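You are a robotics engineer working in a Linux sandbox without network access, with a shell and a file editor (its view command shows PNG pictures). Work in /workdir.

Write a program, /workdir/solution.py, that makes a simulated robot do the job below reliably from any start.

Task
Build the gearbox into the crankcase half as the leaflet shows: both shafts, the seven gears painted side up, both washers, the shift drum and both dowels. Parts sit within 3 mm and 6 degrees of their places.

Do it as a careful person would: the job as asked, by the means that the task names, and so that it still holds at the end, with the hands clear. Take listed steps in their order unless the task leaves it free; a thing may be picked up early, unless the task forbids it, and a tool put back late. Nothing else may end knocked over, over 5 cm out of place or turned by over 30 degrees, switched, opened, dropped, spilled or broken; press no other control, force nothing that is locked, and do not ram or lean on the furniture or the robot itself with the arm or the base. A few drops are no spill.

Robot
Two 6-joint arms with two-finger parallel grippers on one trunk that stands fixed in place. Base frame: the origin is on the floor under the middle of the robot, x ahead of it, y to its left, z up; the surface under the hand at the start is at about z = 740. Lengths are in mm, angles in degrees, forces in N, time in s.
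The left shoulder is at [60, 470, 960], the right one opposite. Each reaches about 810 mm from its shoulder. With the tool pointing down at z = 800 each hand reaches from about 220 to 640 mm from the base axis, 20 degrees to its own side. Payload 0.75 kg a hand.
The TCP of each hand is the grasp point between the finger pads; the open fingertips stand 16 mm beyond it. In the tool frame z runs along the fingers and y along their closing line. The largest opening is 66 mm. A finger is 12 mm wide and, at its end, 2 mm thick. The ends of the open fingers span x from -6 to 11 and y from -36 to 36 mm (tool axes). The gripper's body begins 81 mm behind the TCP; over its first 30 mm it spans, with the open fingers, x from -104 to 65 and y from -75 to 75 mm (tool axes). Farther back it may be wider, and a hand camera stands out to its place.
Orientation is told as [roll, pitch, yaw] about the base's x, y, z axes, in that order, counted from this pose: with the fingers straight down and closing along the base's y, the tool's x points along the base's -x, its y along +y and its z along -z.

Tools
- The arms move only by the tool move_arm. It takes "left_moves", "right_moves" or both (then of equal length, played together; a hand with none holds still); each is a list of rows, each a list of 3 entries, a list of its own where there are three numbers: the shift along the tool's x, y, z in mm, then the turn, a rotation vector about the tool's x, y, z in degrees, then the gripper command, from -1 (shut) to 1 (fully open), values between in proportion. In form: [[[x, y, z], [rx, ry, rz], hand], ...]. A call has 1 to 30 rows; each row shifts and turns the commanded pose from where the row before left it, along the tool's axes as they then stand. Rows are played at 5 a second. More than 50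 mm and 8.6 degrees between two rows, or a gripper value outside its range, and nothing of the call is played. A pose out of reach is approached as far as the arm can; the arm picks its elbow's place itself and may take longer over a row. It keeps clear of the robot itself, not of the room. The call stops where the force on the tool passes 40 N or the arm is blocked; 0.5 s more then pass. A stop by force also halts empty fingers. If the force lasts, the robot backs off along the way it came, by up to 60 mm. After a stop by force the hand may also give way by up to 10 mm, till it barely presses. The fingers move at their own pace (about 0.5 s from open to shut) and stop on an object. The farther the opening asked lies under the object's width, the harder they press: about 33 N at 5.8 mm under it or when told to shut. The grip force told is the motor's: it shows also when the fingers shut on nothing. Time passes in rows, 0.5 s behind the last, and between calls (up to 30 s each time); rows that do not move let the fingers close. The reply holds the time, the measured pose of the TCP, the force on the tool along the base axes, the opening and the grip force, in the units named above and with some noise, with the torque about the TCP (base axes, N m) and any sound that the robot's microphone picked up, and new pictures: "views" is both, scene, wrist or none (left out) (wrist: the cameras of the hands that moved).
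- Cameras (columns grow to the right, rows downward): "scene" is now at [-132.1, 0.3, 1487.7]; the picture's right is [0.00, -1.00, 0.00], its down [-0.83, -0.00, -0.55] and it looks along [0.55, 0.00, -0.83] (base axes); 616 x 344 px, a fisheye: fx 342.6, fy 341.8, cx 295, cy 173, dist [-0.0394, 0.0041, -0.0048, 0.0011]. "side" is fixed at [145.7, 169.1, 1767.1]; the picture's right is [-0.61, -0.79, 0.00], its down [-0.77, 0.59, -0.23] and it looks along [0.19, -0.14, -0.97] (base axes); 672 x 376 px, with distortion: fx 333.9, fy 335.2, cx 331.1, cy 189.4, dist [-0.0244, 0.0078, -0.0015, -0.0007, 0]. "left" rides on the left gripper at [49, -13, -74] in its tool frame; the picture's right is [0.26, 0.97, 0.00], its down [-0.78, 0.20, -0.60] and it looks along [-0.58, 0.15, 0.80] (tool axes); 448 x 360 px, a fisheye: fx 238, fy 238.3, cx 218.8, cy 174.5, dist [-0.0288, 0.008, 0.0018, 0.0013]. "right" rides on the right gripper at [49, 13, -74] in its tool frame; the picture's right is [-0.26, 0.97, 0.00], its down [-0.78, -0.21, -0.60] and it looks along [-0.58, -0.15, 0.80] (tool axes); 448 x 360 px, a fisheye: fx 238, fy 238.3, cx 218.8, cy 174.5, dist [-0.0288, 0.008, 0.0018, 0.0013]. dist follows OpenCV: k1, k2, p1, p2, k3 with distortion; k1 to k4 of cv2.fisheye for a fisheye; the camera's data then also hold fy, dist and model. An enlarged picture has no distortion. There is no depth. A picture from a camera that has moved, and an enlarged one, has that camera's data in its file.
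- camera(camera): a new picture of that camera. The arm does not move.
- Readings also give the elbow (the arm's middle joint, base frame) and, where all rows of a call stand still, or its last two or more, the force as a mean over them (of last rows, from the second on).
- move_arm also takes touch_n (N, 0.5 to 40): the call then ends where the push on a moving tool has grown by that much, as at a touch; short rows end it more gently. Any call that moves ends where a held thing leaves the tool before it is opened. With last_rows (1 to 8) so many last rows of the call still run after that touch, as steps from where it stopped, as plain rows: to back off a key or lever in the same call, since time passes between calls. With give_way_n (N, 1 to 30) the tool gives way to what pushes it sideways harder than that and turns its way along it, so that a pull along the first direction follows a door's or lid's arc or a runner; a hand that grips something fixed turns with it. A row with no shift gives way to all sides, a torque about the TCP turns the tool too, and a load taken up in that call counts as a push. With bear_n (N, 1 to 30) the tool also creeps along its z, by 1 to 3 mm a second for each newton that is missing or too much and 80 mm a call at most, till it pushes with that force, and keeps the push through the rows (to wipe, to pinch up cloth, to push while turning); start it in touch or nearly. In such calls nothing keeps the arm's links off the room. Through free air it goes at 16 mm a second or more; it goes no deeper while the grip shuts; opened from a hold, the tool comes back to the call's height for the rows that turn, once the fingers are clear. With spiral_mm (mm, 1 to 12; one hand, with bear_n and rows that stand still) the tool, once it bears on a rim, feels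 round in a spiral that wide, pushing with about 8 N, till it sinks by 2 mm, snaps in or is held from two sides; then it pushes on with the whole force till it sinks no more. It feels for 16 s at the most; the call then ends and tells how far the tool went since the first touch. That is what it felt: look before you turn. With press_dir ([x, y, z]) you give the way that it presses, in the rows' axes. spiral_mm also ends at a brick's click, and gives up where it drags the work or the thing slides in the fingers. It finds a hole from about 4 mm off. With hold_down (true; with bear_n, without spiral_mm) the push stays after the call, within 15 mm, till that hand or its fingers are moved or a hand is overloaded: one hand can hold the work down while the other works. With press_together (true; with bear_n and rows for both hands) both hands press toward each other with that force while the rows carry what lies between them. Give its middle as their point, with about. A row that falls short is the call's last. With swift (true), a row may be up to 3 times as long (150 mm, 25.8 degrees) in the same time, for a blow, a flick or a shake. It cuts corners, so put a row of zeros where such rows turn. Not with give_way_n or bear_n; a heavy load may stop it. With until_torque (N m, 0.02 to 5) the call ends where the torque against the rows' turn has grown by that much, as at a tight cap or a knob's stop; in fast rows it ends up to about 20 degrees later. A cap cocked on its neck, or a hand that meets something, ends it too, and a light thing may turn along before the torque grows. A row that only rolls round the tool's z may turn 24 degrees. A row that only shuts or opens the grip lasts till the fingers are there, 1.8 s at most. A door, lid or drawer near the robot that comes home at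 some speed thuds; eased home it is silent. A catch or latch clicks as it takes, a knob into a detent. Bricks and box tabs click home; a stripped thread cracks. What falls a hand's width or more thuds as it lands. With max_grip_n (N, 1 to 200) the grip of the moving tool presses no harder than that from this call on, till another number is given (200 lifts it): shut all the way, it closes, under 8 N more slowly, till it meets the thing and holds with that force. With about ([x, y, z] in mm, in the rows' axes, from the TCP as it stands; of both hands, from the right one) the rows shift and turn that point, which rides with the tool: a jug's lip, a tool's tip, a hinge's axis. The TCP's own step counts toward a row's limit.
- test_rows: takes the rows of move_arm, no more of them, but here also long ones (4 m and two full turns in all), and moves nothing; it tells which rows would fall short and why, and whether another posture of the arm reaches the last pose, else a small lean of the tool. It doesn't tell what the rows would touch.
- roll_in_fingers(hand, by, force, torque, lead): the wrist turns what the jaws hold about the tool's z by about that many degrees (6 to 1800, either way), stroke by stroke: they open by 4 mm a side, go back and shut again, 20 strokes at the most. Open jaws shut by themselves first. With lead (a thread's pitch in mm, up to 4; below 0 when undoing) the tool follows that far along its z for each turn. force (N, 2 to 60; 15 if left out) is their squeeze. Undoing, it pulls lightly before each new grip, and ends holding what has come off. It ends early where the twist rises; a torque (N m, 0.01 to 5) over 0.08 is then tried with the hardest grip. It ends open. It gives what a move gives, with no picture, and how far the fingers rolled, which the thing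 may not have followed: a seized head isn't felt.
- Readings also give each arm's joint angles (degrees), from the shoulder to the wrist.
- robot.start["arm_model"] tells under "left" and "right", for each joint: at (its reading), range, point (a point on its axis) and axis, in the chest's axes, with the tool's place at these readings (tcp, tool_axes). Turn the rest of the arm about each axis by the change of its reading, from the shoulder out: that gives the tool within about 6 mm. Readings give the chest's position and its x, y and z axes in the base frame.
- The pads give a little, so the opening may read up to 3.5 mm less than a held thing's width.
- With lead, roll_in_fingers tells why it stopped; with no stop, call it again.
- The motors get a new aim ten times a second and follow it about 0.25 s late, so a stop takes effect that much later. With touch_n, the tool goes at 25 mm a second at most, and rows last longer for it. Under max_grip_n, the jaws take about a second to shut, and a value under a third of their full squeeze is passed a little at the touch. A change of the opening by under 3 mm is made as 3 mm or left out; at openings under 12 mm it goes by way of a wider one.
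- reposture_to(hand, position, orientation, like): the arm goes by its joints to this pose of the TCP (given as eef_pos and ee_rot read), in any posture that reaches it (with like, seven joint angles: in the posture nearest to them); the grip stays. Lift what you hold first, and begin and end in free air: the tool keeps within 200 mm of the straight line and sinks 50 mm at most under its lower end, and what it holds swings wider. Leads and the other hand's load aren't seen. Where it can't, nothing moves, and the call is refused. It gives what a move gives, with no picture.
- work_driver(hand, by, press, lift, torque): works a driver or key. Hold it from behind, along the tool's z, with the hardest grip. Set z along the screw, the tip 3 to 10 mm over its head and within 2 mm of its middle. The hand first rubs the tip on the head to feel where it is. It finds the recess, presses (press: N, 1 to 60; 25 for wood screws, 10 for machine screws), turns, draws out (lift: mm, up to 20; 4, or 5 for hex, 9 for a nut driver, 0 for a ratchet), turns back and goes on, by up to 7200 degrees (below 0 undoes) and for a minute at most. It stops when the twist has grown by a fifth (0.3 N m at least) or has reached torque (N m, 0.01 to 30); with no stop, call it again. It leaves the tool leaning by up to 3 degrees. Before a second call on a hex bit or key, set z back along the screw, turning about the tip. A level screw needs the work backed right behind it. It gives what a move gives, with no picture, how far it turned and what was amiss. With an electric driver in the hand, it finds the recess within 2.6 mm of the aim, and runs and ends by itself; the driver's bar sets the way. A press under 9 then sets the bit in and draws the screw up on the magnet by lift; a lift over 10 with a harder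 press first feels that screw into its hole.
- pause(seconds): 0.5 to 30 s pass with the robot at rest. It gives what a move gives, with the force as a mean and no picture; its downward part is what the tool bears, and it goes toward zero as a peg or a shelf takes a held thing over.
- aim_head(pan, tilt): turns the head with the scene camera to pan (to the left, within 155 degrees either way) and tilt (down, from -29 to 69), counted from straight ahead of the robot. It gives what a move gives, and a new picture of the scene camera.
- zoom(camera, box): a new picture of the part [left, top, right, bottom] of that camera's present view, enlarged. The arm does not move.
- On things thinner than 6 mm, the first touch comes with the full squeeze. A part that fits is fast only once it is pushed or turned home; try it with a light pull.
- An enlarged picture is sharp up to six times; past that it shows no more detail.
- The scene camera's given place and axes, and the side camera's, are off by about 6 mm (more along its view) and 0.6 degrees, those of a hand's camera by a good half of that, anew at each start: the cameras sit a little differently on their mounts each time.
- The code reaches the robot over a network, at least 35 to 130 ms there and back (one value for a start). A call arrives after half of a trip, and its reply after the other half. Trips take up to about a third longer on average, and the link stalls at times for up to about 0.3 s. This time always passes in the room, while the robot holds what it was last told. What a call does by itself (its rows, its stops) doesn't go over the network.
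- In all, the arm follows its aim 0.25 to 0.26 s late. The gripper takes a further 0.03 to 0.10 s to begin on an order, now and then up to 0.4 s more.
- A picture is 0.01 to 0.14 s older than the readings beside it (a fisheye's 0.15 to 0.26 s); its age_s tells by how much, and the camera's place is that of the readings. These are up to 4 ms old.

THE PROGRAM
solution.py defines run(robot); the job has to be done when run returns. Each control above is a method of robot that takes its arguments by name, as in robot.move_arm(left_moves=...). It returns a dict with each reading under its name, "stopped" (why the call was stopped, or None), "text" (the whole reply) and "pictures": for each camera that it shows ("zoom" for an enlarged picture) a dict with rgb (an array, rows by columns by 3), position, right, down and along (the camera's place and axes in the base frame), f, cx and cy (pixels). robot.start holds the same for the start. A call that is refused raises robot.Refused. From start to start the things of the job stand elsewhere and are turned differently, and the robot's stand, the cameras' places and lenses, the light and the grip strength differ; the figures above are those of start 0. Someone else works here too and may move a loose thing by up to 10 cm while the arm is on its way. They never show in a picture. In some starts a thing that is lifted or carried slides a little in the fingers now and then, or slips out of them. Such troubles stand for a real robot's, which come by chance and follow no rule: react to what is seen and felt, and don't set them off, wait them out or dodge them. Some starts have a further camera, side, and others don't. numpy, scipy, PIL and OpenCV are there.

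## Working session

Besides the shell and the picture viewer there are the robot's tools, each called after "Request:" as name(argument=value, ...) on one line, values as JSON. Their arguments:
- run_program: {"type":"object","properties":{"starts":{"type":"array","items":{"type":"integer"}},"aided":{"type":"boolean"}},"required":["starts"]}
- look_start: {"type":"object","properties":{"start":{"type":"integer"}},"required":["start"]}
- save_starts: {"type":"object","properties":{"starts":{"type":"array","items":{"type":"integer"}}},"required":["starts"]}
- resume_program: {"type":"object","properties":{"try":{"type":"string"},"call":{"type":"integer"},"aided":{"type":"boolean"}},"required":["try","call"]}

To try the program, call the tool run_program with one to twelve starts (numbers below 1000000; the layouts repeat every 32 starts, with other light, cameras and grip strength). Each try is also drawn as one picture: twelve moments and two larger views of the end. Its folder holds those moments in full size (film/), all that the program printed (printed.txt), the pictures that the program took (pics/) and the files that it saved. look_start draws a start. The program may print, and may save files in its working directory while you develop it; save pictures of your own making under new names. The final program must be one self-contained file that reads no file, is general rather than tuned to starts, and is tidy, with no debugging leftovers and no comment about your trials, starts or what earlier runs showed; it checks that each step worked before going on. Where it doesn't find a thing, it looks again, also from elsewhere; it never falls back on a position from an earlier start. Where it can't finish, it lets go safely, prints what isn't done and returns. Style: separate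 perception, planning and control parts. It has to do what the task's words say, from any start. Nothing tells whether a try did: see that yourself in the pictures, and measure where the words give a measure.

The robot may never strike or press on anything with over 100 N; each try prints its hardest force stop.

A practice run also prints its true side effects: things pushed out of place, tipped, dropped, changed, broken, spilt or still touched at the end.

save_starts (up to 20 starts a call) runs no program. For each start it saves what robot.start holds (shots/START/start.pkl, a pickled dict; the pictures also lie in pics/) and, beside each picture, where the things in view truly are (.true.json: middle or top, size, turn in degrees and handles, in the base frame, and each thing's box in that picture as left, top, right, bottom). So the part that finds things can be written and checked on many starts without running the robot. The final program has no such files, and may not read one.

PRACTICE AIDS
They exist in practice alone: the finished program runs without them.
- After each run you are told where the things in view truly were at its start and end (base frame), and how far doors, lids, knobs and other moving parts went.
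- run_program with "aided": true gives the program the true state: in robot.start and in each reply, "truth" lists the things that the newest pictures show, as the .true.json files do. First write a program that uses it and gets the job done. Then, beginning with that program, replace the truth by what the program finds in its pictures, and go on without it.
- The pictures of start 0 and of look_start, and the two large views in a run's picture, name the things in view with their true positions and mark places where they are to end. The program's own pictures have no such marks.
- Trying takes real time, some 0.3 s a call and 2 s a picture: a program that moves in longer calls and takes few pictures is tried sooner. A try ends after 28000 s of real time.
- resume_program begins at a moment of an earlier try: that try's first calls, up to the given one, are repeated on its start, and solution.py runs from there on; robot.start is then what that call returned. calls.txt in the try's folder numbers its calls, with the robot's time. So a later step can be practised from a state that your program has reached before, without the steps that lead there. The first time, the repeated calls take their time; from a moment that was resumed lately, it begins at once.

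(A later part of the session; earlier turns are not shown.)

```bash
cd /workdir; cat src/40_planning.py
```

```text
# ======================================================================================
# Planning
# ======================================================================================

HOVER = 40.0
TRAVEL_Z = 845.0  # above any loose part
CARRY_Z = 815.0  # above the small ones and the crankcase
STEEPEST = 2.0
PARKED = np.array([-15.0, -28.0, 120.0, 0.0, 88.0, 0.0])
TILTS = (0, 7, -7, 14, -14, 20, -20, 26, -26, 32, -32, 38, -36, 44, -42, 50, -48, 56, -56)
LYING_TILTS = (70, -70, 90, -90, 108, -108, 120, -120, 130, -130)
SPINS = Pose(np.zeros((72, 3)), np.array([about_z(angle) for angle in range(0, 360, 5)]))
CROWDING = {0: 7.0, 1.5: 3.0, 3: 1.0, 6: 0.25, 10: 0.08, 18: 0.0}  # cost of each clearance
AWKWARD = 1.5  # ways to take a part that cost this much more are tried only where the usual ones are poor


@dataclass
class Grasp:
    """A way to hold a part: its pose in the tool's frame, and how bad that is.

    The part is taken up with the closing line tipped by `roll`; it rights itself in the grip."""
    shape: Shape
    grip: Grip
    held: Pose
    cost: float = 0.0
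    roll: float = 0.0


@dataclass
class Stance:
    """A pose of the tool at a part, the opening to come or go with, and how bad they are."""
    model: ArmModel
    grasp: Grasp
    tool: Pose
    opening: float
    cost: float


@dataclass
class Carry:
    """A plan to take a part up and to leave it in a seat. onward is the cost of what is left to do then."""
    take: Stance
    leave: Stance
    seat: Seat
    onward: float = 0.0

    @property
    def cost(self):
        return self.take.grasp.cost + self.take.cost + self.leave.cost + self.onward


def cost_of(option):
    return option.cost if option else np.inf


def tip_depth(tilt):
    """How far the lowest corner of a fingertip lies under the pinch."""
    return (FINGERTIP - PINCH[2]) * math.cos(tilt * RAD) + 5.8 * abs(math.sin(tilt * RAD))


def grasps(shape, tilts):
    """The ways to hold a part with the tool at one of these tilts to its axis."""
    for tilt, grip in product(tilts, shape.grips):
        R = tool_turn(0, tilt).T
        if grip.ledge is None:
            held = Pose(PINCH - R[:, 2] * max(grip.height, tip_depth(tilt) + 1.2), R)
            cost = grip.cost
        else:
            held = Pose(PINCH - R[:, 2] * (grip.ledge + tip_depth(tilt)) + [np.clip(tilt / 5, -3, 3), 0, 0], R)
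            cost = grip.cost + (tilt / 20) ** 2
        if not shape.contains(held.local(HOUSING_POINTS), 6).any():
            yield Grasp(shape, grip, held, cost)
            for offset in (-3, 3) * (shape is DOWEL):
                yield Grasp(shape, grip, held.shifted([offset, 0, 0]), cost + AWKWARD)
            for roll in (-20, -10, 10, 20):
                if grip.ledge is None and not shape.length > 50 and grip.width * abs(roll) * RAD < 7.5 - grip.cost:
                    yield Grasp(shape, grip, held, cost + AWKWARD + (roll / 14) ** 2, roll)


def usual_grasps(shape, pose):
    """The ways to hold a part that has this pose. A dowel that lies in a tight place can be taken by its ends."""
    lying = resting_tilt(shape, pose) == 90
    by_ends = [Grasp(shape, Grip(10, 20), Pose(PINCH + [0, 10, rise], turn([90, 0, 0])), 3 + rise) for rise in (1, 3)]
    return [*grasps(shape, TILTS + LYING_TILTS * lying), *by_ends * (lying and shape is DOWEL)]


def gripper_clearance(relief, tool, opening, width):
    points = gripper_points(opening, width)
    return relief.clearance(tool.apply(points), np.clip((FINGERTIP - 6 - points[:, 2]) / 40, 0, 1))


def strain(q):
    """A cost that grows towards the joints' limits."""
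    cramped = np.maximum(0, 1 - np.minimum(q - JOINT_LOW, JOINT_HIGH - q) / 16)
    stretched = np.maximum(0, 52 - q[..., 2]) / 22
    return (cramped**2).sum(-1) * 1.2 + stretched**2 + (q[..., 3] / 90) ** 2 + (q[..., 5] / 300) ** 2


def tools_round(pose, held):
    """The tool's poses all round the axis of a part that has this pose and is held like this."""
    level = np.cross(UP, pose.axis)
    level = pose.R.T @ (level if norm(level) > 0.05 else [0, 1, 0])
    closing = held.R[1]
    spin = (math.atan2(level[1], level[0]) - math.atan2(closing[1], closing[0])) / RAD
    return pose @ Pose(R=about_z(spin)) @ SPINS @ held.inverse()


def best_stance(model, relief, grasp, tools, rise, gaps, near):
    """The best of these poses of the tool for an arm. It must also reach `rise` higher.

    gaps are the openings to try, on each side. near is a pose that it should not turn far from."""
    lean, roll = np.arccos(np.clip(-tools.axis[:, 2], -1, 1)) / RAD, np.abs(tools.R[:, 2, 1])
    tools, lean, roll = (values[(lean < 63) & (roll < 0.6)] for values in (tools, lean, roll))
    if len(lean) == 0:
        return None
    postures = np.array([model.joints(tools.raised(height)) for height in (0, rise)])
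    costs = strain(postures).mean(0) + (lean / 34) ** 2 + 4 * roll
    if near:
        costs += np.minimum(1, Rotation.from_matrix(tools.R @ near.R.T).magnitude() / RAD / 30)
    usable = np.flatnonzero(within_limits(postures, 1.5).all(0))
    best = None
    for k, (rank, gap) in product(usable[np.argsort(costs[usable])], enumerate(gaps)):
        cost, opening = costs[k] + 0.4 * rank, min(OPEN, grasp.grip.width + 2 * gap)
        if cost < cost_of(best):
            cost += CROWDING.get(gripper_clearance(relief, tools[k], opening, grasp.grip.width), np.inf)
            if cost < cost_of(best):
                best = Stance(model, grasp, tools[k], opening, cost)
    return best


def height_over_pinch(pose, grasp):
    """How far a part that has this pose and is held like this stands above the pinch."""
    return max(0, pose.apply(grasp.shape.hull)[:, 2].max() - pose.apply(grasp.held.local(PINCH))[2])


def pick_stance(model, relief, pose, grasp, near=None):
    """The best stance for taking a part up. The fingertips stay above what the part rests on."""
    rolled = Pose(PINCH, turn([grasp.roll, 0, 0])) @ Pose(-PINCH)
    tools = tools_round(pose, grasp.held) @ rolled
    if grasp.grip.ledge is None:
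        tips = grid([-3.3, 8.3], np.array([-1, 1]) * (grasp.grip.width / 2 + 6), [FINGERTIP])
        lowest = tools.p[:, 2] + (tools.R[:, 2] @ tips.T).min(1)
        tools = tools.raised(np.clip(pose.apply(grasp.shape.hull)[:, 2].min() + 1 - lowest, 0, 4.5))
    gaps = [gap + abs(grasp.roll) / 10 for gap in grasp.grip.gaps]
    stance = best_stance(model, relief, grasp, tools, height_over_pinch(pose, grasp) + HOVER, gaps, near)
    if stance and grasp.shape is WASHER and pose.axis[2] > 0.99 and relief.height(pose.p, -10) > pose.p[2] - 2:
        stance.cost += (angle_between(stance.tool.axis, -UP) / 5) ** 2
    return stance


def seat_stance(model, relief, seat, grasp, near=None):
    """The best stance for leaving a part in a seat.

    It may be let go of a little above its place, or on its way down a shaft. A washer may go on at a slant."""
    if seat.carrier:
        drops = {drop: drop / 20 for drop in (0, 4, 10, 20, 35, 50) if drop <= seat.depth - 10}
    else:
        drops = {0: 0, 2: 1, 4: 3} if seat.depth else {0: 0, 2: 1, 4: 3, 10: 15}
    slants = (0, 7, -7, 14, -14) if grasp.shape is WASHER else (0,)
    gaps = (3,) if seat.depth or grasp.shape is WASHER else (6, 3)
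    best = None
    for extra, drop, slant in sorted((drops[d] + (s / 12) ** 2, d, s) for d, s in product(drops, slants)):
        if extra < cost_of(best):
            tools = tools_round(seat.pose.raised(drop), Pose(grasp.held.p, about_y(slant) @ grasp.held.R))
            stance = best_stance(model, relief, grasp, tools, seat.depth - drop + 25, gaps, near)
            if cost_of(stance) + extra < cost_of(best):
                best = replace(stance, cost=stance.cost + extra)
    return best


def ranked(stances):
    return sorted(filter(None, stances), key=lambda stance: stance.cost + stance.grasp.cost)


def cheapest(stances, complete, limit):
    """The cheapest carry, under a limit, that complete(stance) makes of one of these ranked stances."""
    best = None
    for stance in stances:
        if stance.cost + stance.grasp.cost < min(limit, cost_of(best)):
            carry = complete(stance)
            if carry.take and carry.leave and carry.cost < min(limit, cost_of(best)):
                best = carry
    return best


def like_poses(shape, pose):
    """The poses that come to the same: either end of a lying dowel may be its top."""
    return [pose] + [shape.end_for_end(pose)] * bool(shape is DOWEL and abs(pose.axis[2]) < 0.7)


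def resting_tilt(shape, pose):
    """The tilt at which a part that has this pose is best put down."""
    return 90 if shape.slender and abs(pose.axis[2]) < 0.7 else 0


def spare_seats(relief, shape, tilt):
    """Free places where a part can be put down at this tilt, the nearest to the case first."""
    if shape.length > 50 and tilt == 0:
        return free_holes(relief, shape)
    places, free = grid(np.arange(-185, 200, 11), np.arange(-280, 270, 15), [MAT_Z]), []
    for R in leanings([tilt]):
        hull = (shape.hull[::5] - shape.middle) @ R.T
        under = places[:, None] + hull
        inside = (under[..., 0].min(1) > MAT[0] + 30) & (under[..., 1].max(1) < MAT[3] - 30)
        for place in places[inside & (relief.height(under, 18) <= MAT_Z).all(1)]:
            free.append(Pose(place - R @ shape.middle - UP * hull[:, 2].min(), R))
    nearness = [-norm(pose.apply(shape.middle) - CASE_MIDDLE) for pose in free]
    ends = np.array([[*pose.apply(shape.middle), *pose.axis * 80] for pose in free])
    return [Seat(free[k], free[k].p[2]) for k in distinct_best(nearness, ends, 55 if tilt == 90 else 28, 150)]


def plan_aside(takes, relief, seats, onward, limit=np.inf):
    """The cheapest carry from one of these ranked stances to one of these seats.

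    onward(pose, limit) tells the cost of what is left to do with the part in that pose."""
    best = None
    for seat in seats if takes else []:
        limit, least = min(limit, cost_of(best) - 0.5), takes[0].cost + takes[0].grasp.cost
        rest = onward(seat.pose, limit - least)
        if least + rest < limit:
            best = cheapest(takes, lambda s: Carry(s, seat_stance(s.model, relief, seat, s.grasp), seat, rest),
                            limit) or best
    return best


def plan_carry(models, relief, shape, pose, seat):
    """The next carry on a part's way to its seat: straight there, or to where another grasp can take over."""
    def straight_there(start, limit):
        return cheapest(leaves, lambda s: Carry(pick_stance(s.model, relief, start, s.grasp), s, seat), limit)

    def by_relay(start, limit):
        return 1.5 + cost_of(straight_there(start, min(limit - 1.5, fair_cost() + (12 if awkward else 4))))

    def fair_cost():
        return leaves[0].cost + 4 * bool(resting_tilt(shape, pose))

    if not shape.slender and pose.axis[2] < 0.35:
        return plan_righting(models, relief, shape, pose)
    options, leaves, takes, best = list(product(models, usual_grasps(shape, pose))), [], [], None
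    for awkward in (False, True):
        batch = [(model, grasp) for model, grasp in options if (grasp.cost >= AWKWARD) == awkward]
        leaves = ranked(leaves + [seat_stance(model, relief, seat, grasp) for model, grasp in batch
                                  if not grasp.grip.ledge])
        if not leaves:
            continue
        best = straight_there(pose, cost_of(best)) or best
        if cost_of(best) > fair_cost() + 2.5:
            takes = ranked(takes + [pick_stance(model, relief, pose, grasp) for model, grasp in batch])
            for tilt in {0, resting_tilt(shape, pose)}:
                able = [take for take in takes if abs(angle_between(take.grasp.held.axis, -UP) - tilt) < 60]
                best = plan_aside(able[:30], relief, spare_seats(relief, shape, tilt), by_relay, cost_of(best)) or best
        if cost_of(best) < fair_cost() + 4:
            break
    return best


def plan_righting(models, relief, shape, pose):
    """The next carry for a gear that is not painted side up: it is stood on its edge, and then laid down."""
    def takes(start, goal, most_lean):
        tilt = angle_between(start.axis, UP)
        tilts = [t for t in range(-174, 181, 6) if max(abs(abs(t) - tilt), abs(abs(t) - goal)) < most_lean]
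        usual = [grasp for grasp in grasps(shape, tilts) if grasp.cost == 0]
        return ranked(pick_stance(model, relief, start, grasp) for model, grasp in product(models, usual))

    def onward(start, limit):
        tilt = round(angle_between(start.axis, UP))
        return tilt / 8 + (tilt / 8 < limit and min(map(cost_of, takes(start, max(0, tilt - 90), 50)), default=np.inf))

    best = None
    for goal in (0, 90, 180):
        best = plan_aside(takes(pose, goal, 57), relief, spare_seats(relief, shape, goal), onward, cost_of(best)) or best
    return best


def plan_clearing(models, relief, part, clear_of, limit):
    """A carry that takes this part well away from a place; None if there is none under the limit."""
    options = product(models, usual_grasps(part.shape, part.pose))
    takes = ranked(pick_stance(model, relief, part.pose, grasp) for model, grasp in options)
    seats = spare_seats(relief, part.shape, resting_tilt(part.shape, part.pose))
    away = [seat for seat in seats if norm((seat.pose.apply(part.shape.middle) - clear_of)[:2]) > 80]
    return plan_aside(takes[:30], relief, away, lambda *_: 0, limit)


def straight(model, start, end, step=20.0):
    """Postures along a straight line of the tool, without the first; None if one is out of reach."""
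    change = start.change_to(end)
    count = int(max(norm(change[:3]) / step, norm(change[3:]) / 5)) + 1
    postures = [model.joints(start.towards(end, (k + 1) / count)) for k in range(count)]
    return postures if within_limits(np.array(postures)).all() else None


def lifted(model, tool, level):
    """The tool's pose at a height of at least `level`, drawn in as far as reach demands."""
    inward = unit((model.foot.p - tool.p) * [1, 1, 0])
    for retreat in range(0, 130, 10):
        pose = tool.raised(max(0, level - tool.p[2])).shifted(inward * retreat)
        if within_limits(model.joints(pose)):
            return pose
    return None


def route(model, relief, q_start, q_end, points, loaded):
    """Postures that take the tool up, across and down, clear of everything; None if there are none.

    points are those of the gripper and of what it holds, in the tool's frame. A loaded hand
    stays as low as it can, so that nothing falls far."""
    def least_height(pose):
        placed = pose.apply(points)
        floor = np.maximum(relief.height(placed, 18) + 18, CARRY_Z if loaded else TRAVEL_Z)
        return pose.p[2] + (floor - placed[:, 2]).max()

    count = int(np.abs((q_end - q_start) * [1, 1, 1, 0.4, 0.4, 0.25]).max() / 1.5) + 2
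    way = [model.tool(q) for q in np.linspace(q_start, q_end, count)]
    start, end = way[0], way[-1]
    places = np.array([pose.p[:2] for pose in way])
    ramps = norm(places[:, None] - places, axis=2) * STEEPEST
    heights = np.array([pose.p[2] for pose in way])
    if loaded:
        heights[1:-1] = 0
    across = way
    for _ in range(5):
        heights = (np.maximum(heights, [least_height(pose) for pose in across]) - ramps).max(1)
        across = [lifted(model, pose.raised(min(0, z - pose.p[2])), z) for pose, z in zip(way, heights)]
        if None in across:
            return None
        if all(pose.p[2] > least_height(pose) - 1 for pose in across):
            up, down = straight(model, start, across[0], 30), straight(model, end, across[-1], 30)
            if up is None or down is None:
                return None
            postures = [q_start, *up, *(model.joints(pose) for pose in across), *down[::-1], q_end]
            return thinned(postures)[1:]
    return None


def thinned(postures):
    """These postures without those that lie on the way between the others anyhow."""
    offsets = (np.array(postures) - postures[0]) * [1, 1, 1, 0.4, 0.4, 0.15]
    shares = np.clip(offsets @ offsets[-1] / (offsets[-1] @ offsets[-1] + 1e-9), 0, 1)
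    strays = norm(offsets - shares[:, None] * offsets[-1], axis=1)
    worst = int(strays.argmax())
    if strays[worst] < 0.25:
        return [postures[0], postures[-1]]
    return thinned(postures[:worst + 1])[:-1] + thinned(postures[worst:])


def viewpoints(model, relief, target, distance, seed):
    """Postures from which the hand's camera sees the target from about this far."""
    rng, points = np.random.default_rng(seed), gripper_points(OPEN)[::7]
    for _ in range(500):
        gaze = unit(circle(360)[rng.integers(360)] * rng.uniform(0, 1) - UP)
        R = swing(-UP, gaze) @ about_z(rng.uniform(0, 360)) @ FINGERS_DOWN @ about_y(rng.uniform(5, 20))
        tool = Pose(target - gaze * distance * rng.uniform(0.8, 1.2) - R @ model.mount.p, R)
        q = model.joints(tool)
        if within_limits(q, 8) and abs(q[3]) < 70:
            placed = tool.apply(points)
            if (placed[:, 2] > np.maximum(relief.height(placed, 18) + 35, CARRY_Z)).all():
                yield q


def survey_posture(model, relief, q_now):
    """The posture near at hand from which a picture of the crankcase tells most about the arm."""
    def gain(q):
        H = model.sensitivity(q) / model.SCATTER[:, None]
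        return np.linalg.slogdet(np.eye(6) + H @ model.covariance @ H.T)[1] - np.abs(q - q_now).max() / 200

    postures = viewpoints(model, relief, CASE_MIDDLE, 260, len(model.sightings))
    return max((q for q in postures if model.tool(q).p[2] > 925), key=gain)


def lookout(model, relief, points, distance, slant, seed):
    """The cost of the best posture for a look down on these points at about this slant, and that posture."""
    def cost(q):
        eye = model.camera(q).p
        return ((angle_between(eye - target, UP) - slant) / 15) ** 2 + strain(q) + 6 * relief.hides(points, eye).mean()

    target = points.mean(0)
    options = [(cost(q), q) for q in viewpoints(model, relief, target, distance, seed)]
    return min(options, key=lambda option: option[0], default=(np.inf, None))
```

```bash
cd /workdir; cat src/00_head.py src/10_geometry.py src/20_models.py; cat dev/q4.py
```

```text
"""Builds the gearbox into the crankcase half, in the order of the leaflet.

The file has six parts: geometry, models, perception, planning, control and the job itself.
Lengths are in mm and angles in degrees. Unless a name says otherwise, places are given in the
bench frame: its origin lies under the main shaft's bearing, z is the height above the floor,
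and the countershaft's bearing lies towards -y.
"""
import math
from dataclasses import dataclass, replace
from functools import lru_cache
from itertools import product

import cv2
import numpy as np
from scipy.ndimage import gaussian_filter1d
from scipy.spatial import ConvexHull
from scipy.spatial.transform import Rotation

# ======================================================================================
# Geometry
# ======================================================================================

UP = np.array([0.0, 0.0, 1.0])
RAD = np.pi / 180
norm = np.linalg.norm


def unit(v):
    return v / (norm(v, axis=-1, keepdims=True) + 1e-12)


def turn(vector):
    """Rotation matrix of a rotation vector in degrees."""
    return cv2.Rodrigues(np.asarray(vector, float) * RAD)[0]


def turn_vector(R):
    return Rotation.from_matrix(R).as_rotvec(degrees=True)


def about_y(angle):
    c, s = math.cos(angle * RAD), math.sin(angle * RAD)
    return np.array([[c, 0, s], [0, 1, 0], [-s, 0, c]])


def about_z(angle):
    c, s = math.cos(angle * RAD), math.sin(angle * RAD)
    return np.array([[c, -s, 0], [s, c, 0], [0, 0, 1]])


def angle_between(a, b):
    return math.atan2(norm(np.cross(a, b)), np.dot(a, b)) / RAD


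def swing(a, b):
    """The smallest rotation that takes the direction a to the direction b."""
    return turn(unit(np.cross(a, b) + [1e-10, 0, 0]) * angle_between(a, b))


def circle(count):
    """Unit vectors all round the z axis."""
    a = np.arange(count) * 2 * np.pi / count
    return np.column_stack([np.cos(a), np.sin(a), np.zeros(count)])


def grid(*axes):
    return np.stack(np.meshgrid(*axes, indexing="ij"), -1).reshape(-1, len(axes)).astype(float)


class Pose:
    """A place and an orientation, or a row of them. Small changes are 6-vectors in mm and degrees."""

    def __init__(self, p=(0, 0, 0), R=np.eye(3)):
        self.p, self.R = np.array(p, float), R

    def __matmul__(self, other):
        return Pose(self.p + (self.R @ other.p[..., None])[..., 0], self.R @ other.R)

    def __getitem__(self, index):
        return Pose(self.p[index], self.R[index])

    @property
    def axis(self):
        return self.R[..., 2]

    def inverse(self):
        return Pose(-self.p @ self.R, self.R.T)

    def apply(self, points):
        return np.asarray(points, float) @ self.R.T + self.p

    def local(self, points):
        return (np.asarray(points, float) - self.p) @ self.R

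    def along(self, distance):
        return self.p + self.axis * distance

    def shifted(self, shift):
        return Pose(self.p + shift, self.R)

    def raised(self, height):
        return Pose(self.p + np.multiply.outer(height, UP), self.R)

    def nudged(self, change):
        return Pose(self.p + change[:3], turn(change[3:]) @ self.R)

    def change_to(self, other):
        return np.concatenate([other.p - self.p, turn_vector(other.R @ self.R.T)])

    def towards(self, other, share):
        return self.nudged(self.change_to(other) * share)


FINGERS_DOWN = np.diag([-1.0, 1.0, -1.0])
SIDES = {"left": 1, "right": -1}
SHOULDER = np.array([60.0, 470.0, 960.0])
UPPER_ARM = np.array([59.55, 0.0, 300.0])
FOREARM = 300.0
WRIST_TO_TCP = 199.7
JOINT_LOW = np.array([-124.0, -64.0, 18.0, -154.0, 10.0, -172.0])
JOINT_HIGH = np.array([154.0, 70.0, 164.0, 154.0, 124.0, 172.0])
JOINT_STIFFNESS = np.array([43, 220, 200, 10, 37, 10]) * 1000 * RAD**2  # N mm a square degree


def shoulder(hand):
    return SHOULDER * [1, SIDES[hand], 1]


def forward(hand, q):
    """The tool's pose at these joint angles, with each joint's axis and pivot (base frame)."""
    s = SIDES[hand]
    waist = about_z(-s * q[0])
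    upper = waist @ about_y(q[1])
    fore = upper @ about_y(q[2])
    rolled = fore @ about_z(-s * q[3])
    bent = rolled @ about_y(q[4])
    root = shoulder(hand)
    elbow = root + upper @ UPPER_ARM
    wrist = elbow + fore[:, 2] * FOREARM
    tool = Pose(wrist + bent[:, 2] * WRIST_TO_TCP, bent @ about_z(-s * q[5]))
    axes = [-s * UP, waist[:, 1], waist[:, 1], -s * fore[:, 2], rolled[:, 1], -s * bent[:, 2]]
    return tool, np.array(axes), np.array([root, root, elbow, elbow, wrist, wrist])


def inverse(hand, tool):
    """Joint angles (elbow up) for a tool pose in the base frame. If it is too far, they pass the limits."""
    s = SIDES[hand]
    x, y, z = (tool.along(-WRIST_TO_TCP) - shoulder(hand)).T
    reach, upper = np.hypot(x, y), norm(UPPER_ARM)
    bend = np.arccos(np.clip((reach**2 + z**2 - upper**2 - FOREARM**2) / (2 * upper * FOREARM), -1, 1))
    rise = np.arctan2(reach, z) - np.arctan2(FOREARM * np.sin(bend), upper + FOREARM * np.cos(bend))
    crank, azimuth = math.atan2(UPPER_ARM[0], UPPER_ARM[2]), np.arctan2(y, x)
    forearm = Rotation.from_euler("ZY", np.stack([azimuth, rise + bend], -1)).as_matrix()
    xs, ys, zs = (forearm.swapaxes(-1, -2) @ tool.R).T
    return np.degrees([-s * azimuth, rise - crank, bend + crank, -s * np.arctan2(zs[1], zs[0]),
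                       np.arccos(np.clip(zs[2], -1, 1)), -s * np.arctan2(ys[2], -xs[2])]).T


def within_limits(q, margin=0.0):
    return ((q > JOINT_LOW + margin) & (q < JOINT_HIGH - margin)).all(-1)


def tool_turn(heading, tilt):
    """Fingers down, hand camera behind them as seen along the heading, then tilted forward.

    The closing line of the fingers stays level."""
    return about_z(heading) @ about_y(-tilt) @ FINGERS_DOWN


# ======================================================================================
# Models: the crankcase, the bench round it, the parts and the gripper
# ======================================================================================

BRIGHTER = np.ones(3) / math.sqrt(3)
ANY_CONTRAST = np.zeros(3)


class Edges:
    """Points on the edges of a thing. Towards `across` the colour changes by `contrast`.

    A contrast is a direction in red, green and blue, or a pair of them if either may show."""

    def __init__(self, points, tangents, across, contrast):
        self.points, self.tangents, self.across = points, tangents, across
        self.contrast = np.broadcast_to(contrast, (len(points), 2, 3))

    def __len__(self):
        return len(self.points)

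    def __getitem__(self, keep):
        return Edges(self.points[keep], self.tangents[keep], self.across[keep], self.contrast[keep])

    def placed(self, pose):
        return Edges(pose.apply(self.points), self.tangents @ pose.R.T, self.across @ pose.R.T,
                     self.contrast)

    @staticmethod
    def join(pieces):
        return Edges(*(np.vstack([getattr(piece, name) for piece in pieces])
                       for name in ("points", "tangents", "across", "contrast")))

    @staticmethod
    def ring(centre, radius, contrast, count):
        """A level circle whose outside differs from its inside by `contrast`."""
        out = circle(count)
        return Edges(np.array(centre) + out * radius, np.cross(UP, out), out, contrast)

    @staticmethod
    def line(start, end, across, contrast, count):
        share = (np.arange(count)[:, None] + 0.5) / count
        ones = np.ones((count, 1))
        return Edges(start + (end - start) * share, unit(end - start) * ones, across * ones, contrast)


MAT_Z, BOARD_Z, BEARING_Z, RIM_Z, RACK_Z = 740.0, 759.0, 781.7, 802.2, 760.2
MAIN_BEARING, COUNTER_BEARING, DRUM_BEARING = (0.0, 0.0), (0.0, -38.8), (38.04, -78.05)
BIG_BEARING = (0.04, 64.13)
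DOWEL_BOSSES = [(-61.16, 104.1), (-68.2, -111.11)]
LUGS = [(12.02, 132.38), (66.14, 88.16), (75.22, 16.02), (80.03, -54.04), (19.96, -118.19),
        (-73.24, 41.05), (-76.18, -39.0)]
RIM_WIDTH = 6.51
RIM = np.array([
    (14.9, 124.0), (19.4, 122.5), (31.6, 117.0), (42.9, 108.1), (53.9, 93.7), (59.8, 78.8),
    (62.2, 59.6), (67.6, 7.0), (71.3, -76.3), (71.1, -85.5), (66.7, -94.5), (63.1, -99.4),
    (56.0, -106.5), (47.0, -109.1), (38.5, -109.9), (-40.9, -109.7), (-48.3, -108.9),
    (-54.1, -105.7), (-59.3, -101.6), (-63.3, -96.1), (-67.3, -89.1), (-67.4, -81.5),
    (-65.5, 25.0), (-61.8, 61.9), (-59.4, 79.7), (-53.5, 93.6), (-43.4, 107.5), (-30.9, 117.4),
    (-17.5, 123.1), (-13.1, 124.2), (1.4, 125.9)])


def case_edges():
    """The edges of the crankcase by which a camera finds its own place."""
    pieces = []
    for centre, outer, inner in [(MAIN_BEARING, 15.43, 10.29), (COUNTER_BEARING, 15.43, 10.29),
                                 (DRUM_BEARING, 13.93, 8.71)]:
        pieces += [Edges.ring((*centre, BEARING_Z), outer, BRIGHTER, 24),
                   Edges.ring((*centre, BEARING_Z), inner, -BRIGHTER, 16)]
    pieces.append(Edges.ring((*BIG_BEARING, 784.9), 12.67, BRIGHTER, 16))
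    for centres, z, outer, inner in [(LUGS, 802.04, 6.34, 2.69), (DOWEL_BOSSES, 801.7, 10.04, 5.32)]:
        for centre in centres:
            ring = Edges.ring((*centre, z), outer, -BRIGHTER, 20)
            depth = [cv2.pointPolygonTest(RIM.astype(np.float32), tuple(p[:2]), True) for p in ring.points]
            pieces += [ring[np.array(depth) < -RIM_WIDTH - 1], Edges.ring((*centre, z), inner, BRIGHTER, 10)]
    eyes = np.array(LUGS + DOWEL_BOSSES)
    corners = np.column_stack([RIM, np.full(len(RIM), RIM_Z)])
    for start, end in zip(corners, np.roll(corners, -1, 0)):
        out, count = np.cross(UP, unit(end - start)), max(1, round(norm(end - start) / 6))
        for line in (Edges.line(start, end, out, BRIGHTER, count),
                     Edges.line(start + out * RIM_WIDTH, end + out * RIM_WIDTH, out, -BRIGHTER, count)):
            pieces.append(line[norm(line.points[:, None, :2] - eyes, axis=2).min(1) > 11])
    return Edges.join(pieces)


CASE_EDGES = case_edges()
CASE_MIDDLE = np.array([0.0, 5.0, 795.0])


exec(open('/workdir/dev/fd.py').read())
def idx(h,q,W):
    tool,axes,piv=forward(h,q); r=lambda p: np.cross(UP,p-piv[1])@axes[1]/1000
    L=abs(sum(w*r(p) for p,w in [(piv[2],1),(piv[4],1),(tool.along(-90),1.2)]))
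    return L,9*L+W*abs(r(tool.p))
rows=[]
for d in sorted(glob.glob('/workdir/runs/0[12][67 0]_*')):
    if not os.path.exists(d+'/log.pkl'): continue
    log,_=pickle.load(open(d+'/log.pkl','rb')); W=0; prev={}; name=''
    plans={int(l.split()[0]):l for l in open(d+'/trace.txt') if re.match(r'\s*\d+ plan',l)}
    for i,(n,k,r) in enumerate(log):
        if i in plans: name=plans[i].split('plan')[1][:14]
        if 'left_width' not in r: continue
        for h in ('left','right'):
            q=np.array(r[h+'_joint angles'])[[0,1,3,4,5,6]]
            rws=k.get(h+'_moves')
            if rws and h in prev and q[1]<prev[h][1]-0.4:
                W=(4.4 if 'drum' in name else 1.9 if 'shaft ' in name or 'red' in name else 0.8) if rws[0][2]<-0.99 else 0
                rows.append((round(idx(h,prev[h],W)[1],2),round(idx(h,q,W)[1],2),W,round(prev[h][1],1),round(prev[h][1]-q[1],1),d[-11:],i,name))
            prev[h]=q
for r in sorted(rows,key=lambda r:-r[0])[:30]: print(r)
```

```bash
cd /workdir; cat src/22_parts.py src/24_bench.py
```

```text
@dataclass(frozen=True)
class Colour:
    """A range of hues (degrees), of saturations (per cent) and of brightness (0 to 255)."""
    hue: tuple = (0, 360)
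    saturation: tuple = (0, 100)
    brightness: tuple = (0, 1000)

    def shows(self, hsv):
        hue, saturation, brightness = np.moveaxis(hsv, -1, 0)
        return (((hue - self.hue[0]) % 360 <= self.hue[1] - self.hue[0])
                & (saturation * 100 >= self.saturation[0]) & (saturation * 100 <= self.saturation[1])
                & (brightness >= self.brightness[0]) & (brightness <= self.brightness[1]))


WHITE = Colour(saturation=(0, 18), brightness=(160, 1000))
STEEL = (Colour(saturation=(0, 10)), Colour((-20, 70), (0, 33)))
DARK_STEEL = (Colour(saturation=(0, 12), brightness=(0, 135)), Colour((-20, 70), (0, 33), (0, 135)))
STEEL_WEIGHT = 7.0e-5  # N a cubic mm


@dataclass(frozen=True)
class Grip:
    """A place to pinch a part: the height on it, its width there, and how bad the place is.

    For a thin rim, the fingertips are first set down on what lies at the height `ledge`.
    gaps are the openings to try on the way there, on each side."""
    height: float
    width: float
    cost: float = 0.0
    ledge: float = None
    gaps: tuple = (7, 3.5)


class Shape:
    """A turned part. In its own frame z runs along the axis, up from the end that goes in first.

    profile: (z, outer radius) pairs. rings: (z, radius, contrast outwards, side) of the circles
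    that show on it, where side is 1 or -1 if only the half towards or away from the eye is sharp.
    flanks: (z from, z to, radius, contrast) of the stretches whose outline shows.
    marks: (z, radius) of circles on it that have one of its colours.
    details: (pixels a mm, rings), the finer rings that show in their stead from that scale on.
    texture: edges, such as those of teeth, that tell what it is but not just where it is.
    band: (z, radius, colour) of a painted ring that tells one end from the other.
    aspects: (elevation, shape) pairs; the part looks like that shape to an eye under that elevation."""

    def __init__(self, profile, bore, rings, flanks, grips, marks, colours, details=(np.inf, ()), texture=None,
                 band=None, aspects=()):
        self.texture, self.band, self.aspects = texture, band, aspects
        self.heights, self.radii = np.array(profile, float).T
        self.detail_scale, self.details = details
        self.bore, self.rings, self.flanks, self.grips, self.colours = bore, rings, flanks, grips, colours
        self.marks = np.vstack([circle(12) * radius + UP * z for z, radius in marks])
        self.length, self.radius = self.heights[-1], self.radii.max()
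        self.middle = UP * self.length / 2
        self.slender = bool(self.length > 2 * self.radius)
        self.skin = self.surface(1.0)
        self.hull = self.surface(4.0)
        radii = np.interp(np.arange(0.25, self.length, 0.5), self.heights, self.radii)
        self.weight = np.pi * (radii**2 - bore**2).sum() * 0.5 * STEEL_WEIGHT

    def surface(self, spacing):
        outline = [(0, 0), *zip(self.heights, self.radii), (self.length, 0)]
        points = []
        for a, b in zip(outline, outline[1:]):
            for z, radius in np.linspace(a, b, int(math.dist(a, b) / spacing) + 2):
                points.append(circle(int(2 * np.pi * radius / spacing) + 1) * radius + UP * z)
        return np.vstack(points)

    def contains(self, points, margin):
        z, radius = points[..., 2], np.hypot(points[..., 0], points[..., 1])
        return ((z > -margin) & (z < self.length + margin) & (radius > self.bore - margin)
                & (radius < np.interp(z, self.heights, self.radii) + margin))

    def hides(self, points, eye, margin):
        """Which points this part keeps from the eye; all in the part's own frame."""
        rays, size = unit(eye - points), math.hypot(self.radius, self.length / 2) + 2
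        nearest = ((self.middle - points) * rays).sum(1)
        close = norm(points + rays * nearest[:, None] - self.middle, axis=1) < size
        steps = nearest[close, None] + np.arange(-size, size, 0.8)
        inside = self.contains(points[close, None] + rays[close, None] * steps[..., None], margin)
        close[close] = (inside & (steps > 0.5)).any(1)
        return close

    def aspect(self, eye):
        """The part as it looks from this place in its own frame."""
        elevation = 90 - angle_between(eye - self.middle, UP)
        return next((shape for limit, shape in self.aspects if elevation < limit), self)

    def edges(self, eye, scale=0.0):
        """The edges that show from this place in the part's own frame."""
        if self.aspect(eye) is not self:
            return self.aspect(eye).edges(eye, scale)
        towards, distance = unit(eye * [1, 1, 0] + [1e-9, 0, 0]), max(math.hypot(*eye[:2]), 1e-6)
        pieces = []
        for z, radius, contrast, side in self.rings if scale < self.detail_scale else self.details:
            ring = Edges.ring((0, 0, z), radius, contrast, int(24 + 1.5 * radius))
            facing = unit((eye - ring.points) * [1, 1, 0])
            pieces.append(ring[side * (ring.across * facing).sum(1) > -0.1])
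        for low, high, radius, contrast in self.flanks:
            if distance > 1.5 * radius:
                for sign in (1, -1):
                    out = about_z(sign * math.acos(radius / distance) / RAD) @ towards
                    pieces.append(Edges.line(out * radius + UP * low, out * radius + UP * high, out,
                                             contrast, int((high - low) / 2) + 2))
        return self.showing(Edges.join(pieces), eye)

    def showing(self, edges, eye):
        end_on = np.abs((edges.tangents * unit(eye - edges.points)).sum(1)) > 0.93
        return edges[~end_on & ~self.hides(edges.points, eye, -0.35)]

    def features(self, eye, scale=0.0):
        """The edges and the texture that show from this place."""
        edges, texture = self.edges(eye, scale), self.aspect(eye).texture
        if texture:
            facing = np.abs((texture.across * unit(eye - texture.points)).sum(1)) < 0.75
            edges = Edges.join([edges, self.showing(texture[facing], eye)])
        return edges

    def marks_seen(self, eye):
        return self.marks[~self.hides(self.marks, eye, -0.35)]

    def band_seen(self, eye):
        points = circle(24) * self.band[1] + UP * self.band[0]
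        return points[~self.hides(points, eye, -0.35)]

    def end_for_end(self, pose):
        return pose @ Pose(UP * self.length, about_y(180))

    def halo(self, eye):
        """Points a little outside the outline that the part has from this place."""
        edges = self.edges(eye)
        points = edges.points + edges.across * 2.5
        if self.texture and not self.slender:
            points = circle(24) * (self.radius + 2.5) + self.middle
        return points[~self.hides(points + unit(points - eye) * 200, eye, 1.0)]


def gear(diameter, paint, colour):
    """paint is the hub's red, green and blue; the white gear's hub has no painted ring round it."""
    tips, paint = diameter / 2, np.array(paint, float)
    profile = [(0, tips), (11.9, tips), (12, 11.6), (14.5, 11.6), (15, 11.1)]
    hub = [(14.5, 11.6, ANY_CONTRAST, -1), (12, 11.6, ANY_CONTRAST, 1)]
    if colour is WHITE:
        rings = [(15, 8.78, BRIGHTER, 1), (15, 11.6, -BRIGHTER, 0), (12, 8.78, BRIGHTER, -1)]
        details = [*hub, (15, 11.1, ANY_CONTRAST, 1), (15, 9.3, ANY_CONTRAST, -1), (14.5, 8.78, BRIGHTER, 1)]
    else:
        tinge = unit(paint - paint.mean())
        rings = [(14.7, 8.9, (unit(paint), tinge), 1), (12, 14.6, -tinge, 0), (12, 8.78, (unit(paint), tinge), -1)]
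        details = rings + hub + [(12, tips - 3.4, ANY_CONTRAST, 0)] * (tips > 20.7)
    grips = [Grip(8, diameter), Grip(12, diameter, 2.0)] + [Grip(13, 23.2, 3.0, 12, (3,))] * (tips > 16)
    out = circle(int(diameter))
    teeth = Edges.join([Edges(out * radius + UP * z, tangents, np.cross(UP, out), ANY_CONTRAST)
                        for z, radius, tangents in [(0, tips - 1.5, out), (11.9, tips - 1.5, out), (6, tips, out * 0 + UP)]])
    back = Shape(profile, 8.78, [(0, 8.78, ANY_CONTRAST, 0), (14.5, 8.78, ANY_CONTRAST, -1)], [], grips,
                 [(0, 9.8), (0, tips - 3.7), (6, tips)], STEEL, texture=teeth)
    faces = [(0, tips - 1, ANY_CONTRAST, 0), (11.9, tips - 1, ANY_CONTRAST, 0), (14.7, 11.4, ANY_CONTRAST, 0)]
    edge_on = Shape(profile, 8.78, faces, [(1, 11, tips - 0.4, ANY_CONTRAST), (12, 15, 11.6, ANY_CONTRAST)], grips,
                    [(3, tips), (9, tips)], STEEL, texture=teeth, band=(13.5, 11.6, colour))
    return Shape(profile, 8.78, rings, [], grips, [(15, 10.2)], (colour,), (5.0, details), teeth,
                 aspects=[(-13, back), (13, edge_on)])


def dowel():
    """From the side it shows as a bar with lengthwise shading."""
    profile, flanks = [(0, 4.5), (0.5, 4.95), (19.5, 4.95), (20, 4.5)], [(1, 19, 4.95, ANY_CONTRAST)]
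    grips = [Grip(17, 9.9), Grip(20.5, 9.9, 2.0)]
    shading = Edges.join([Edges.line(out * 4.95, out * 4.95 + UP * 20, np.cross(UP, out), ANY_CONTRAST, 5)
                          for out in circle(16)])
    side = Shape(profile, 3.95, [(0.2, 4.8, ANY_CONTRAST, 0), (19.8, 4.8, ANY_CONTRAST, 0)], flanks, grips,
                 [(16, 4.95), (10, 4.95), (4, 4.95)], STEEL, texture=shading)
    rings = [(20, 3.95, BRIGHTER, 0), (20, 4.95, BLUER_OR_DARKER, 0), (0.5, 4.95, ANY_CONTRAST, 1)]
    details = [(20, 3.95, ANY_CONTRAST, 0), (20, 4.45, ANY_CONTRAST, 0), (19.45, 4.95, ANY_CONTRAST, 1),
               (0.55, 4.95, ANY_CONTRAST, 1)]
    return Shape(profile, 3.95, rings, flanks, grips, [(20, 4.2)], STEEL, (5.0, details), aspects=[(27, side)])


def shaft(profile, rings, flanks, grips, marks, band):
    """From the side, the whole length of it has to be of steel, and its painted band has to show."""
    heights = np.arange(4, profile[-1][0], 9)
    whole = list(zip(heights, np.interp(heights, *np.transpose(profile))))
    side = Shape(profile, 0, [(z, radius, ANY_CONTRAST, 1) for z, radius, *_ in rings], flanks, grips, whole, STEEL,
                 band=band)
    return Shape(profile, 0, rings, flanks, grips, marks, STEEL, aspects=[(25, side)])


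def drum():
    """From the side its two unequal spigots count double, for they tell one end from the other."""
    profile = [(0, 5), (1, 6), (13.9, 6), (14, 16.5), (15, 17.5), (73, 17.5), (74, 16.5), (74.1, 9), (90, 9), (91, 8)]
    rings = [(91, 8.3, ANY_CONTRAST, 0), (73.5, 17.2, ANY_CONTRAST, 0), (14.5, 17.3, ANY_CONTRAST, 1)]
    details = [(91, 7.95, ANY_CONTRAST, 0), (90, 8.95, ANY_CONTRAST, 0), (74, 16.45, ANY_CONTRAST, 0),
               (73, 17.45, ANY_CONTRAST, 0), (74.1, 9, ANY_CONTRAST, 1), (15, 17.45, BLUER_OR_BRIGHTER, 1)]
    flanks = [(16, 72, 17.45, BLUER_OR_BRIGHTER), (76, 89, 8.95, ANY_CONTRAST), (1, 13, 6, BLUER_OR_BRIGHTER)]
    grips = [Grip(57, 35), Grip(44, 35, 0.2), Grip(82, 18, 4.0)]
    marks = [(20, 17.5), (36, 17.5), (52, 17.5), (68, 17.5), (74.1, 13), (84, 9), (91, 5)]
    ends = [(z, radius, ANY_CONTRAST, 1) for z, radius in [(0.5, 5.6), (14.5, 17.2), (73.5, 17.2), (90.5, 8.6)]]
    side = Shape(profile, 0, ends, flanks + flanks[1:], grips, marks + [(6, 6), (79, 9)], DARK_STEEL)
    return Shape(profile, 0, rings, flanks, grips, marks, DARK_STEEL, (2.8, details), aspects=[(25, side)])


BRASS = np.array([(0.57, 0.42, -0.71), (0.25, 0.22, 0.12)])
BLUER_OR_BRIGHTER = unit(np.array([(-0.6, 0.1, 0.9), (1, 1, 1)]))
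BLUER_OR_DARKER = unit(np.array([(-0.9, -0.2, 0.6), (-1, -0.9, -0.7)]))
GEARS = {"red": gear(56, (190, 40, 30), Colour((-15, 13), (38, 100))),
         "yellow": gear(49, (215, 185, 30), Colour((41, 70), (48, 100))),
         "green": gear(42, (35, 135, 50), Colour((95, 160), (28, 100))),
         "blue": gear(36, (45, 100, 205), Colour((205, 235), (44, 100), (110, 1000))),
         "white": gear(27, (200, 200, 200), WHITE),
         "orange": gear(34, (215, 115, 30), Colour((14, 40), (50, 100), (120, 1000))),
         "purple": gear(41, (120, 55, 160), Colour((255, 315), (25, 100)))}
MAIN_SHAFT = shaft(
    [(0, 6), (1.5, 7.5), (15.9, 7.5), (16, 12), (30, 12), (30.1, 10.3), (33, 10.3), (33.1, 8.5),
     (87, 8.5), (89, 7.5), (116.5, 7.5), (118, 6)],
    [(118, 5.95, ANY_CONTRAST, 1), (116.4, 7.55, ANY_CONTRAST, 0), (112, 7.6, BRIGHTER, 1),
     (100, 7.65, -BRIGHTER, 1), (1.5, 7.5, ANY_CONTRAST, 1)],
    [(36, 85, 8.45, ANY_CONTRAST), (91, 116, 7.6, ANY_CONTRAST), (2, 15, 7.5, ANY_CONTRAST)],
    [Grip(47, 17), Grip(62, 17, 0.2), Grip(78, 17, 0.4)],
    [(118, 3), (106, 7.5), (94, 7.5)], (106, 7.6, Colour(saturation=(0, 20), brightness=(130, 1000))))
COUNTERSHAFT = shaft(
    [(0, 6), (1.5, 7.5), (15.9, 7.5), (16, 12.5), (18, 12.5), (18.1, 8.5), (87, 8.5), (89, 7.5),
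     (100.5, 7.5), (102, 6)],
    [(102, 5.95, ANY_CONTRAST, 1), (100.4, 7.55, ANY_CONTRAST, -1), (99.5, 7.6, -BRIGHTER, 1),
     (92, 7.65, BRIGHTER, 1), (18, 12.3, ANY_CONTRAST, 0), (1.5, 7.5, ANY_CONTRAST, 1)],
    [(21, 85, 8.45, ANY_CONTRAST), (91, 99, 7.6, ANY_CONTRAST), (2, 15, 7.5, ANY_CONTRAST)],
    [Grip(45, 17), Grip(60, 17, 0.2), Grip(76, 17, 0.4)],
    [(102, 3), (96, 7.5), (18, 10.5)], (96, 7.6, Colour(brightness=(0, 62))))
WASHER = Shape(
    [(0, 13.65), (2, 13.65)], 9.15,
    [(0.2, 13.65, -BRASS, 1), (1.9, 13.65, -BRASS, -1), (1.9, 9.15, BRASS, 1), (0.2, 9.15, BRASS, -1)],
    [], [Grip(1, 27.3, ledge=0)], [(2, 11.4)], (Colour((36, 70), (8, 70)), Colour(saturation=(0, 25), brightness=(160, 1000))))
DOWEL = dowel()
DRUM = drum()


@dataclass
class Seat:
    """Where a part rests. On its way down it meets the seat with its origin at the height `mouth`.

    Gears and washers go over the part `carrier`."""
    pose: Pose
    mouth: float
    carrier: object = None

    @property
    def depth(self):
        return self.mouth - self.pose.p[2]

    def holds(self, pose):
        return norm(pose.p - self.pose.p) < 3 and angle_between(pose.axis, self.pose.axis) < 5


class Part:
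    """A part of the gearbox, where it belongs and where it was last seen."""

    def __init__(self, name, shape, place, height, mouth, carrier=None):
        self.name, self.shape = name, shape
        self.seat = Seat(Pose((*place, height)), mouth, carrier)
        self.pose = self.last_seen = None
        self.fitted = False

    @property
    def middle(self):
        return self.pose.apply(self.shape.middle)

    def hides(self, points, eye):
        if self.pose is None:
            return np.zeros(len(points), bool)
        return self.shape.hides(self.pose.local(points), self.pose.local(eye), 1.0)


def gearbox():
    """All parts in the order of the leaflet."""
    foot = BEARING_Z - 15.6
    main = Part("main shaft", MAIN_SHAFT, MAIN_BEARING, foot, BEARING_Z)
    counter = Part("countershaft", COUNTERSHAFT, COUNTER_BEARING, foot, BEARING_Z)

    def threaded(name, shape, shaft, height):
        return Part(name, shape, shaft.seat.pose.p[:2], foot + height, foot + shaft.shape.length, shaft)

    stacks = [(counter, 18.1, ("red", "yellow", "green", "blue")), (main, 33.2, ("white", "orange", "purple"))]
    return [main, counter,
            *(threaded(f"{colour} gear", GEARS[colour], shaft, lowest + 15.25 * k)
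              for shaft, lowest, colours in stacks for k, colour in enumerate(colours)),
            threaded("countershaft's washer", WASHER, counter, 79),
            threaded("main shaft's washer", WASHER, main, 79),
            Part("shift drum", DRUM, DRUM_BEARING, BEARING_Z - 14, BEARING_Z),
            Part("left dowel", DOWEL, DOWEL_BOSSES[0], RIM_Z - 8, RIM_Z),
            Part("right dowel", DOWEL, DOWEL_BOSSES[1], RIM_Z - 8, RIM_Z)]


OPEN = 66.0
FINGERTIP = 16.3
PINCH = np.array([2.5, 0.0, 11.0])


class Block:
    """A convex piece of the gripper between two rectangles, each (z, x from, x to, y from, y to)."""

    def __init__(self, near, far, spacing):
        near, far = np.array(near, float), np.array(far, float)
        corners = [(x, y, r[0]) for r in (near, far) for x in r[1:3] for y in r[3:5]]
        self.planes = np.unique(ConvexHull(corners).equations.round(6), axis=0)
        points, layers = [], np.linspace(near, far, int(abs(far[0] - near[0]) / spacing) + 2)
        for k, (z, *sides) in enumerate(layers):
            xs, ys = (np.linspace(a, b, int((b - a) / spacing) + 2) for a, b in (sides[:2], sides[2:]))
            layer = grid(xs, ys, [z])
            rim = np.isin(layer[:, 0], sides[:2]) | np.isin(layer[:, 1], sides[2:])
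            points.append(layer[rim | (k == 0)])
        self.points = np.vstack(points)

    def hides(self, points, eye, margin):
        start = points @ self.planes[:, :3].T + self.planes[:, 3] - margin
        end = self.planes[:, :3] @ eye + self.planes[:, 3] - margin
        crossing = start / (start - end + 1e-12)
        enter = np.where(start > 0, np.where(end > 0, 2, crossing), 0).max(1)
        leave = np.where((start <= 0) & (end > 0), crossing, 1).min(1)
        return enter < leave


FINGER = [Block((FINGERTIP, -3.3, 8.3, 0.6, 2.2), (-5, -11, 12.5, 1.8, 11.3), 2.0),
          Block((-5, -11, 12.5, 1.8, 11.3), (-42, -27, 21, 4, 27), 4.0),
          Block((-44, -29, 28, 4, 30), (-81, -29, 28, 4, 32), 8.0)]
HOUSING = [Block((-81, -32, 32, -75, 75), (-115, -32, 32, -75, 75), 9.0),
           Block((-72, 35, 65, -28, 28), (-111, 30, 65, -28, 28), 9.0),
           Block((-85, -104, -55, -25, 25), (-140, -104, -30, -25, 25), 9.0),
           Block((-115, -40, 40, -40, 40), (-230, -40, 40, -40, 40), 14.0)]
FINGER_POINTS = np.vstack([block.points for block in FINGER])
HOUSING_POINTS = np.vstack([block.points for block in HOUSING])


@lru_cache(200)
def gripper_points(width, closing_to=OPEN):
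    """Points all over the gripper at this opening, and on its fingertips as they close (tool frame)."""
    finger = np.vstack([FINGER_POINTS + [0, width / 2, 0],
                        *(FINGER[0].points[::2] + [0, y, 0] for y in np.arange(closing_to / 2, width / 2, 2.5))])
    return np.vstack([finger, finger * [1, -1, 1], HOUSING_POINTS])


@dataclass
class Fingers:
    """The fingers, as something that stands in the camera's way."""
    tool: Pose
    width: float

    def hides(self, points, eye):
        hidden = np.zeros(len(points), bool)
        for sign in (1, -1):
            local, seen_from = (self.tool.local(p) * [1, sign, 1] - [0, self.width / 2, 0] for p in (points, eye))
            for block in FINGER:
                hidden |= block.hides(local, seen_from, 0.0)
        return hidden


FURNITURE = [  # x from, x to, y from, y to, top
    (-85, 86, -128, 143, BOARD_Z),  # the board under the crankcase
    (-43, 113, -257, -161, RACK_Z),  # the shafts' rack
    (-91, -59, -257, -161, 750.4),  # the dowels' rack
    (-158, -110, -186.6, -181, 747), (-158, -110, -236.6, -231, 747)]  # the washers' rails
WIRING = [
    (-24, 205, -900, -300, 753), (10, 195, -900, -328, 790),  # the wiring board and what is on it
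    (-175, -70, -900, -352, 753), (-70, -35, -900, -368, 753),  # its leads
    (222, 420, -900, -352, 1000)]  # its card
SHAFT_HOLES = [Seat(Pose((85.0, -188.8, 744)), RACK_Z), Seat(Pose((35.0, -238.8, 744)), RACK_Z)]
RACK_HOLES = {MAIN_SHAFT: SHAFT_HOLES, COUNTERSHAFT: SHAFT_HOLES, DRUM: [Seat(Pose((-15.1, -188.8, 746)), RACK_Z)]}
MAT = (-213, 240, -400, 298)  # the part of it that is searched
CASE_FLOOR_Z = 780.0
LEAFLET_WIDTH, LEAFLET_DEPTH = 420.0, 195.0
LEAFLET_SLOPE = np.array([134.0, 0.0, 265.0])  # from the sheet's foot to its top
PLATFORM = (-400, 182, -720, 720, 835)  # the robot's own, in the base frame


class Relief:
    """The height of everything over the bench, on a grid."""
    STEP = 1.25
    CORNER = np.array([-480.0, -900.0])
    CELLS = (760, 1280)
    MARGINS = (0, 1.5, 3, 6, 10, 18)

    def __init__(self, heights):
        self.heights = heights
        self.grown = {0: heights}

    @classmethod
    def of_surroundings(cls, base, leaflet):
        """What has to be left alone. base is the robot's base frame, and leaflet the middle of the sheet's foot."""
        relief = cls(np.full(cls.CELLS, MAT_Z, np.float32))
        for *sides, top in WIRING:
            relief.fill(rectangle(*sides), top)
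        relief.fill(base.apply(rectangle(*PLATFORM[:4])), PLATFORM[4])
        for x in np.arange(-2, LEAFLET_DEPTH, 3) if leaflet else []:
            top = MAT_Z + LEAFLET_SLOPE[2] * min(1, (x + 7) / LEAFLET_SLOPE[0])
            relief.fill(leaflet.apply(rectangle(x, x + 4, -LEAFLET_WIDTH / 2 - 3, LEAFLET_WIDTH / 2 + 3)), top)
        return relief

    def with_crankcase(self):
        relief = Relief(self.heights.copy())
        for *sides, top in FURNITURE:
            relief.fill(rectangle(*sides), top)
        rim = np.column_stack([RIM, np.zeros(len(RIM))])
        outward = np.cross(UP, unit(np.roll(rim, -1, 0) - np.roll(rim, 1, 0)))
        relief.fill(rim + outward * RIM_WIDTH, RIM_Z)
        relief.fill(rim, CASE_FLOOR_Z)
        for centres, radius, top in [(LUGS, 6.3, RIM_Z), (DOWEL_BOSSES, 10, RIM_Z), ([BIG_BEARING], 32, 785)]:
            for centre in centres:
                relief.fill(circle(24) * radius + (*centre, 0), top)
        return relief

    def fill(self, corners, top):
        cells = (corners[:, :2] - self.CORNER) / self.STEP
        cv2.fillPoly(self.heights, [np.round(cells[:, ::-1] * 16).astype(np.int32)], float(top), shift=4)
        self.grown = {0: self.heights}

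    def cells(self, points):
        index = np.round((points[..., :2] - self.CORNER) / self.STEP).astype(int)
        return tuple(np.clip(index[..., k], 0, self.CELLS[k] - 1) for k in (0, 1))

    def with_points(self, points):
        heights = self.heights.copy()
        np.maximum.at(heights, self.cells(points), points[:, 2])
        return Relief(heights)

    def with_parts(self, parts):
        skins = [part.pose.apply(part.shape.skin) for part in parts if part.pose is not None]
        return self.with_points(np.vstack([np.zeros((0, 3)), *skins]))

    def widened(self, margin):
        """The greatest height within the margin of each cell; the least if the margin is below 0."""
        if margin not in self.grown:
            disc = cv2.getStructuringElement(cv2.MORPH_ELLIPSE, (2 * round(abs(margin) / self.STEP) + 1,) * 2)
            self.grown[margin] = (cv2.dilate if margin > 0 else cv2.erode)(self.heights, disc)
        return self.grown[margin]

    def height(self, points, margin=0):
        return self.widened(margin)[self.cells(points)]

    def clearance(self, points, wariness):
        """The widest margin that all these points keep; -1 if one of them touches.

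        wariness is the share of the margin that each point has to keep downwards as well."""
        kept, cells = -1, self.cells(points)
        for margin in self.MARGINS:
            if (points[:, 2] - wariness * margin < self.widened(margin)[cells] - 0.3).any():
                break
            kept = margin
        return kept

    def hides(self, points, eye):
        march = points[:, None] + unit(eye - points)[:, None] * np.arange(4.0, 100.0, 3.0)[:, None]
        return (march[..., 2] < self.height(march) - 2).any(1)


def rectangle(x_from, x_to, y_from, y_to):
    return np.array([(x_from, y_from, 0), (x_to, y_from, 0), (x_to, y_to, 0), (x_from, y_to, 0)], float)
```

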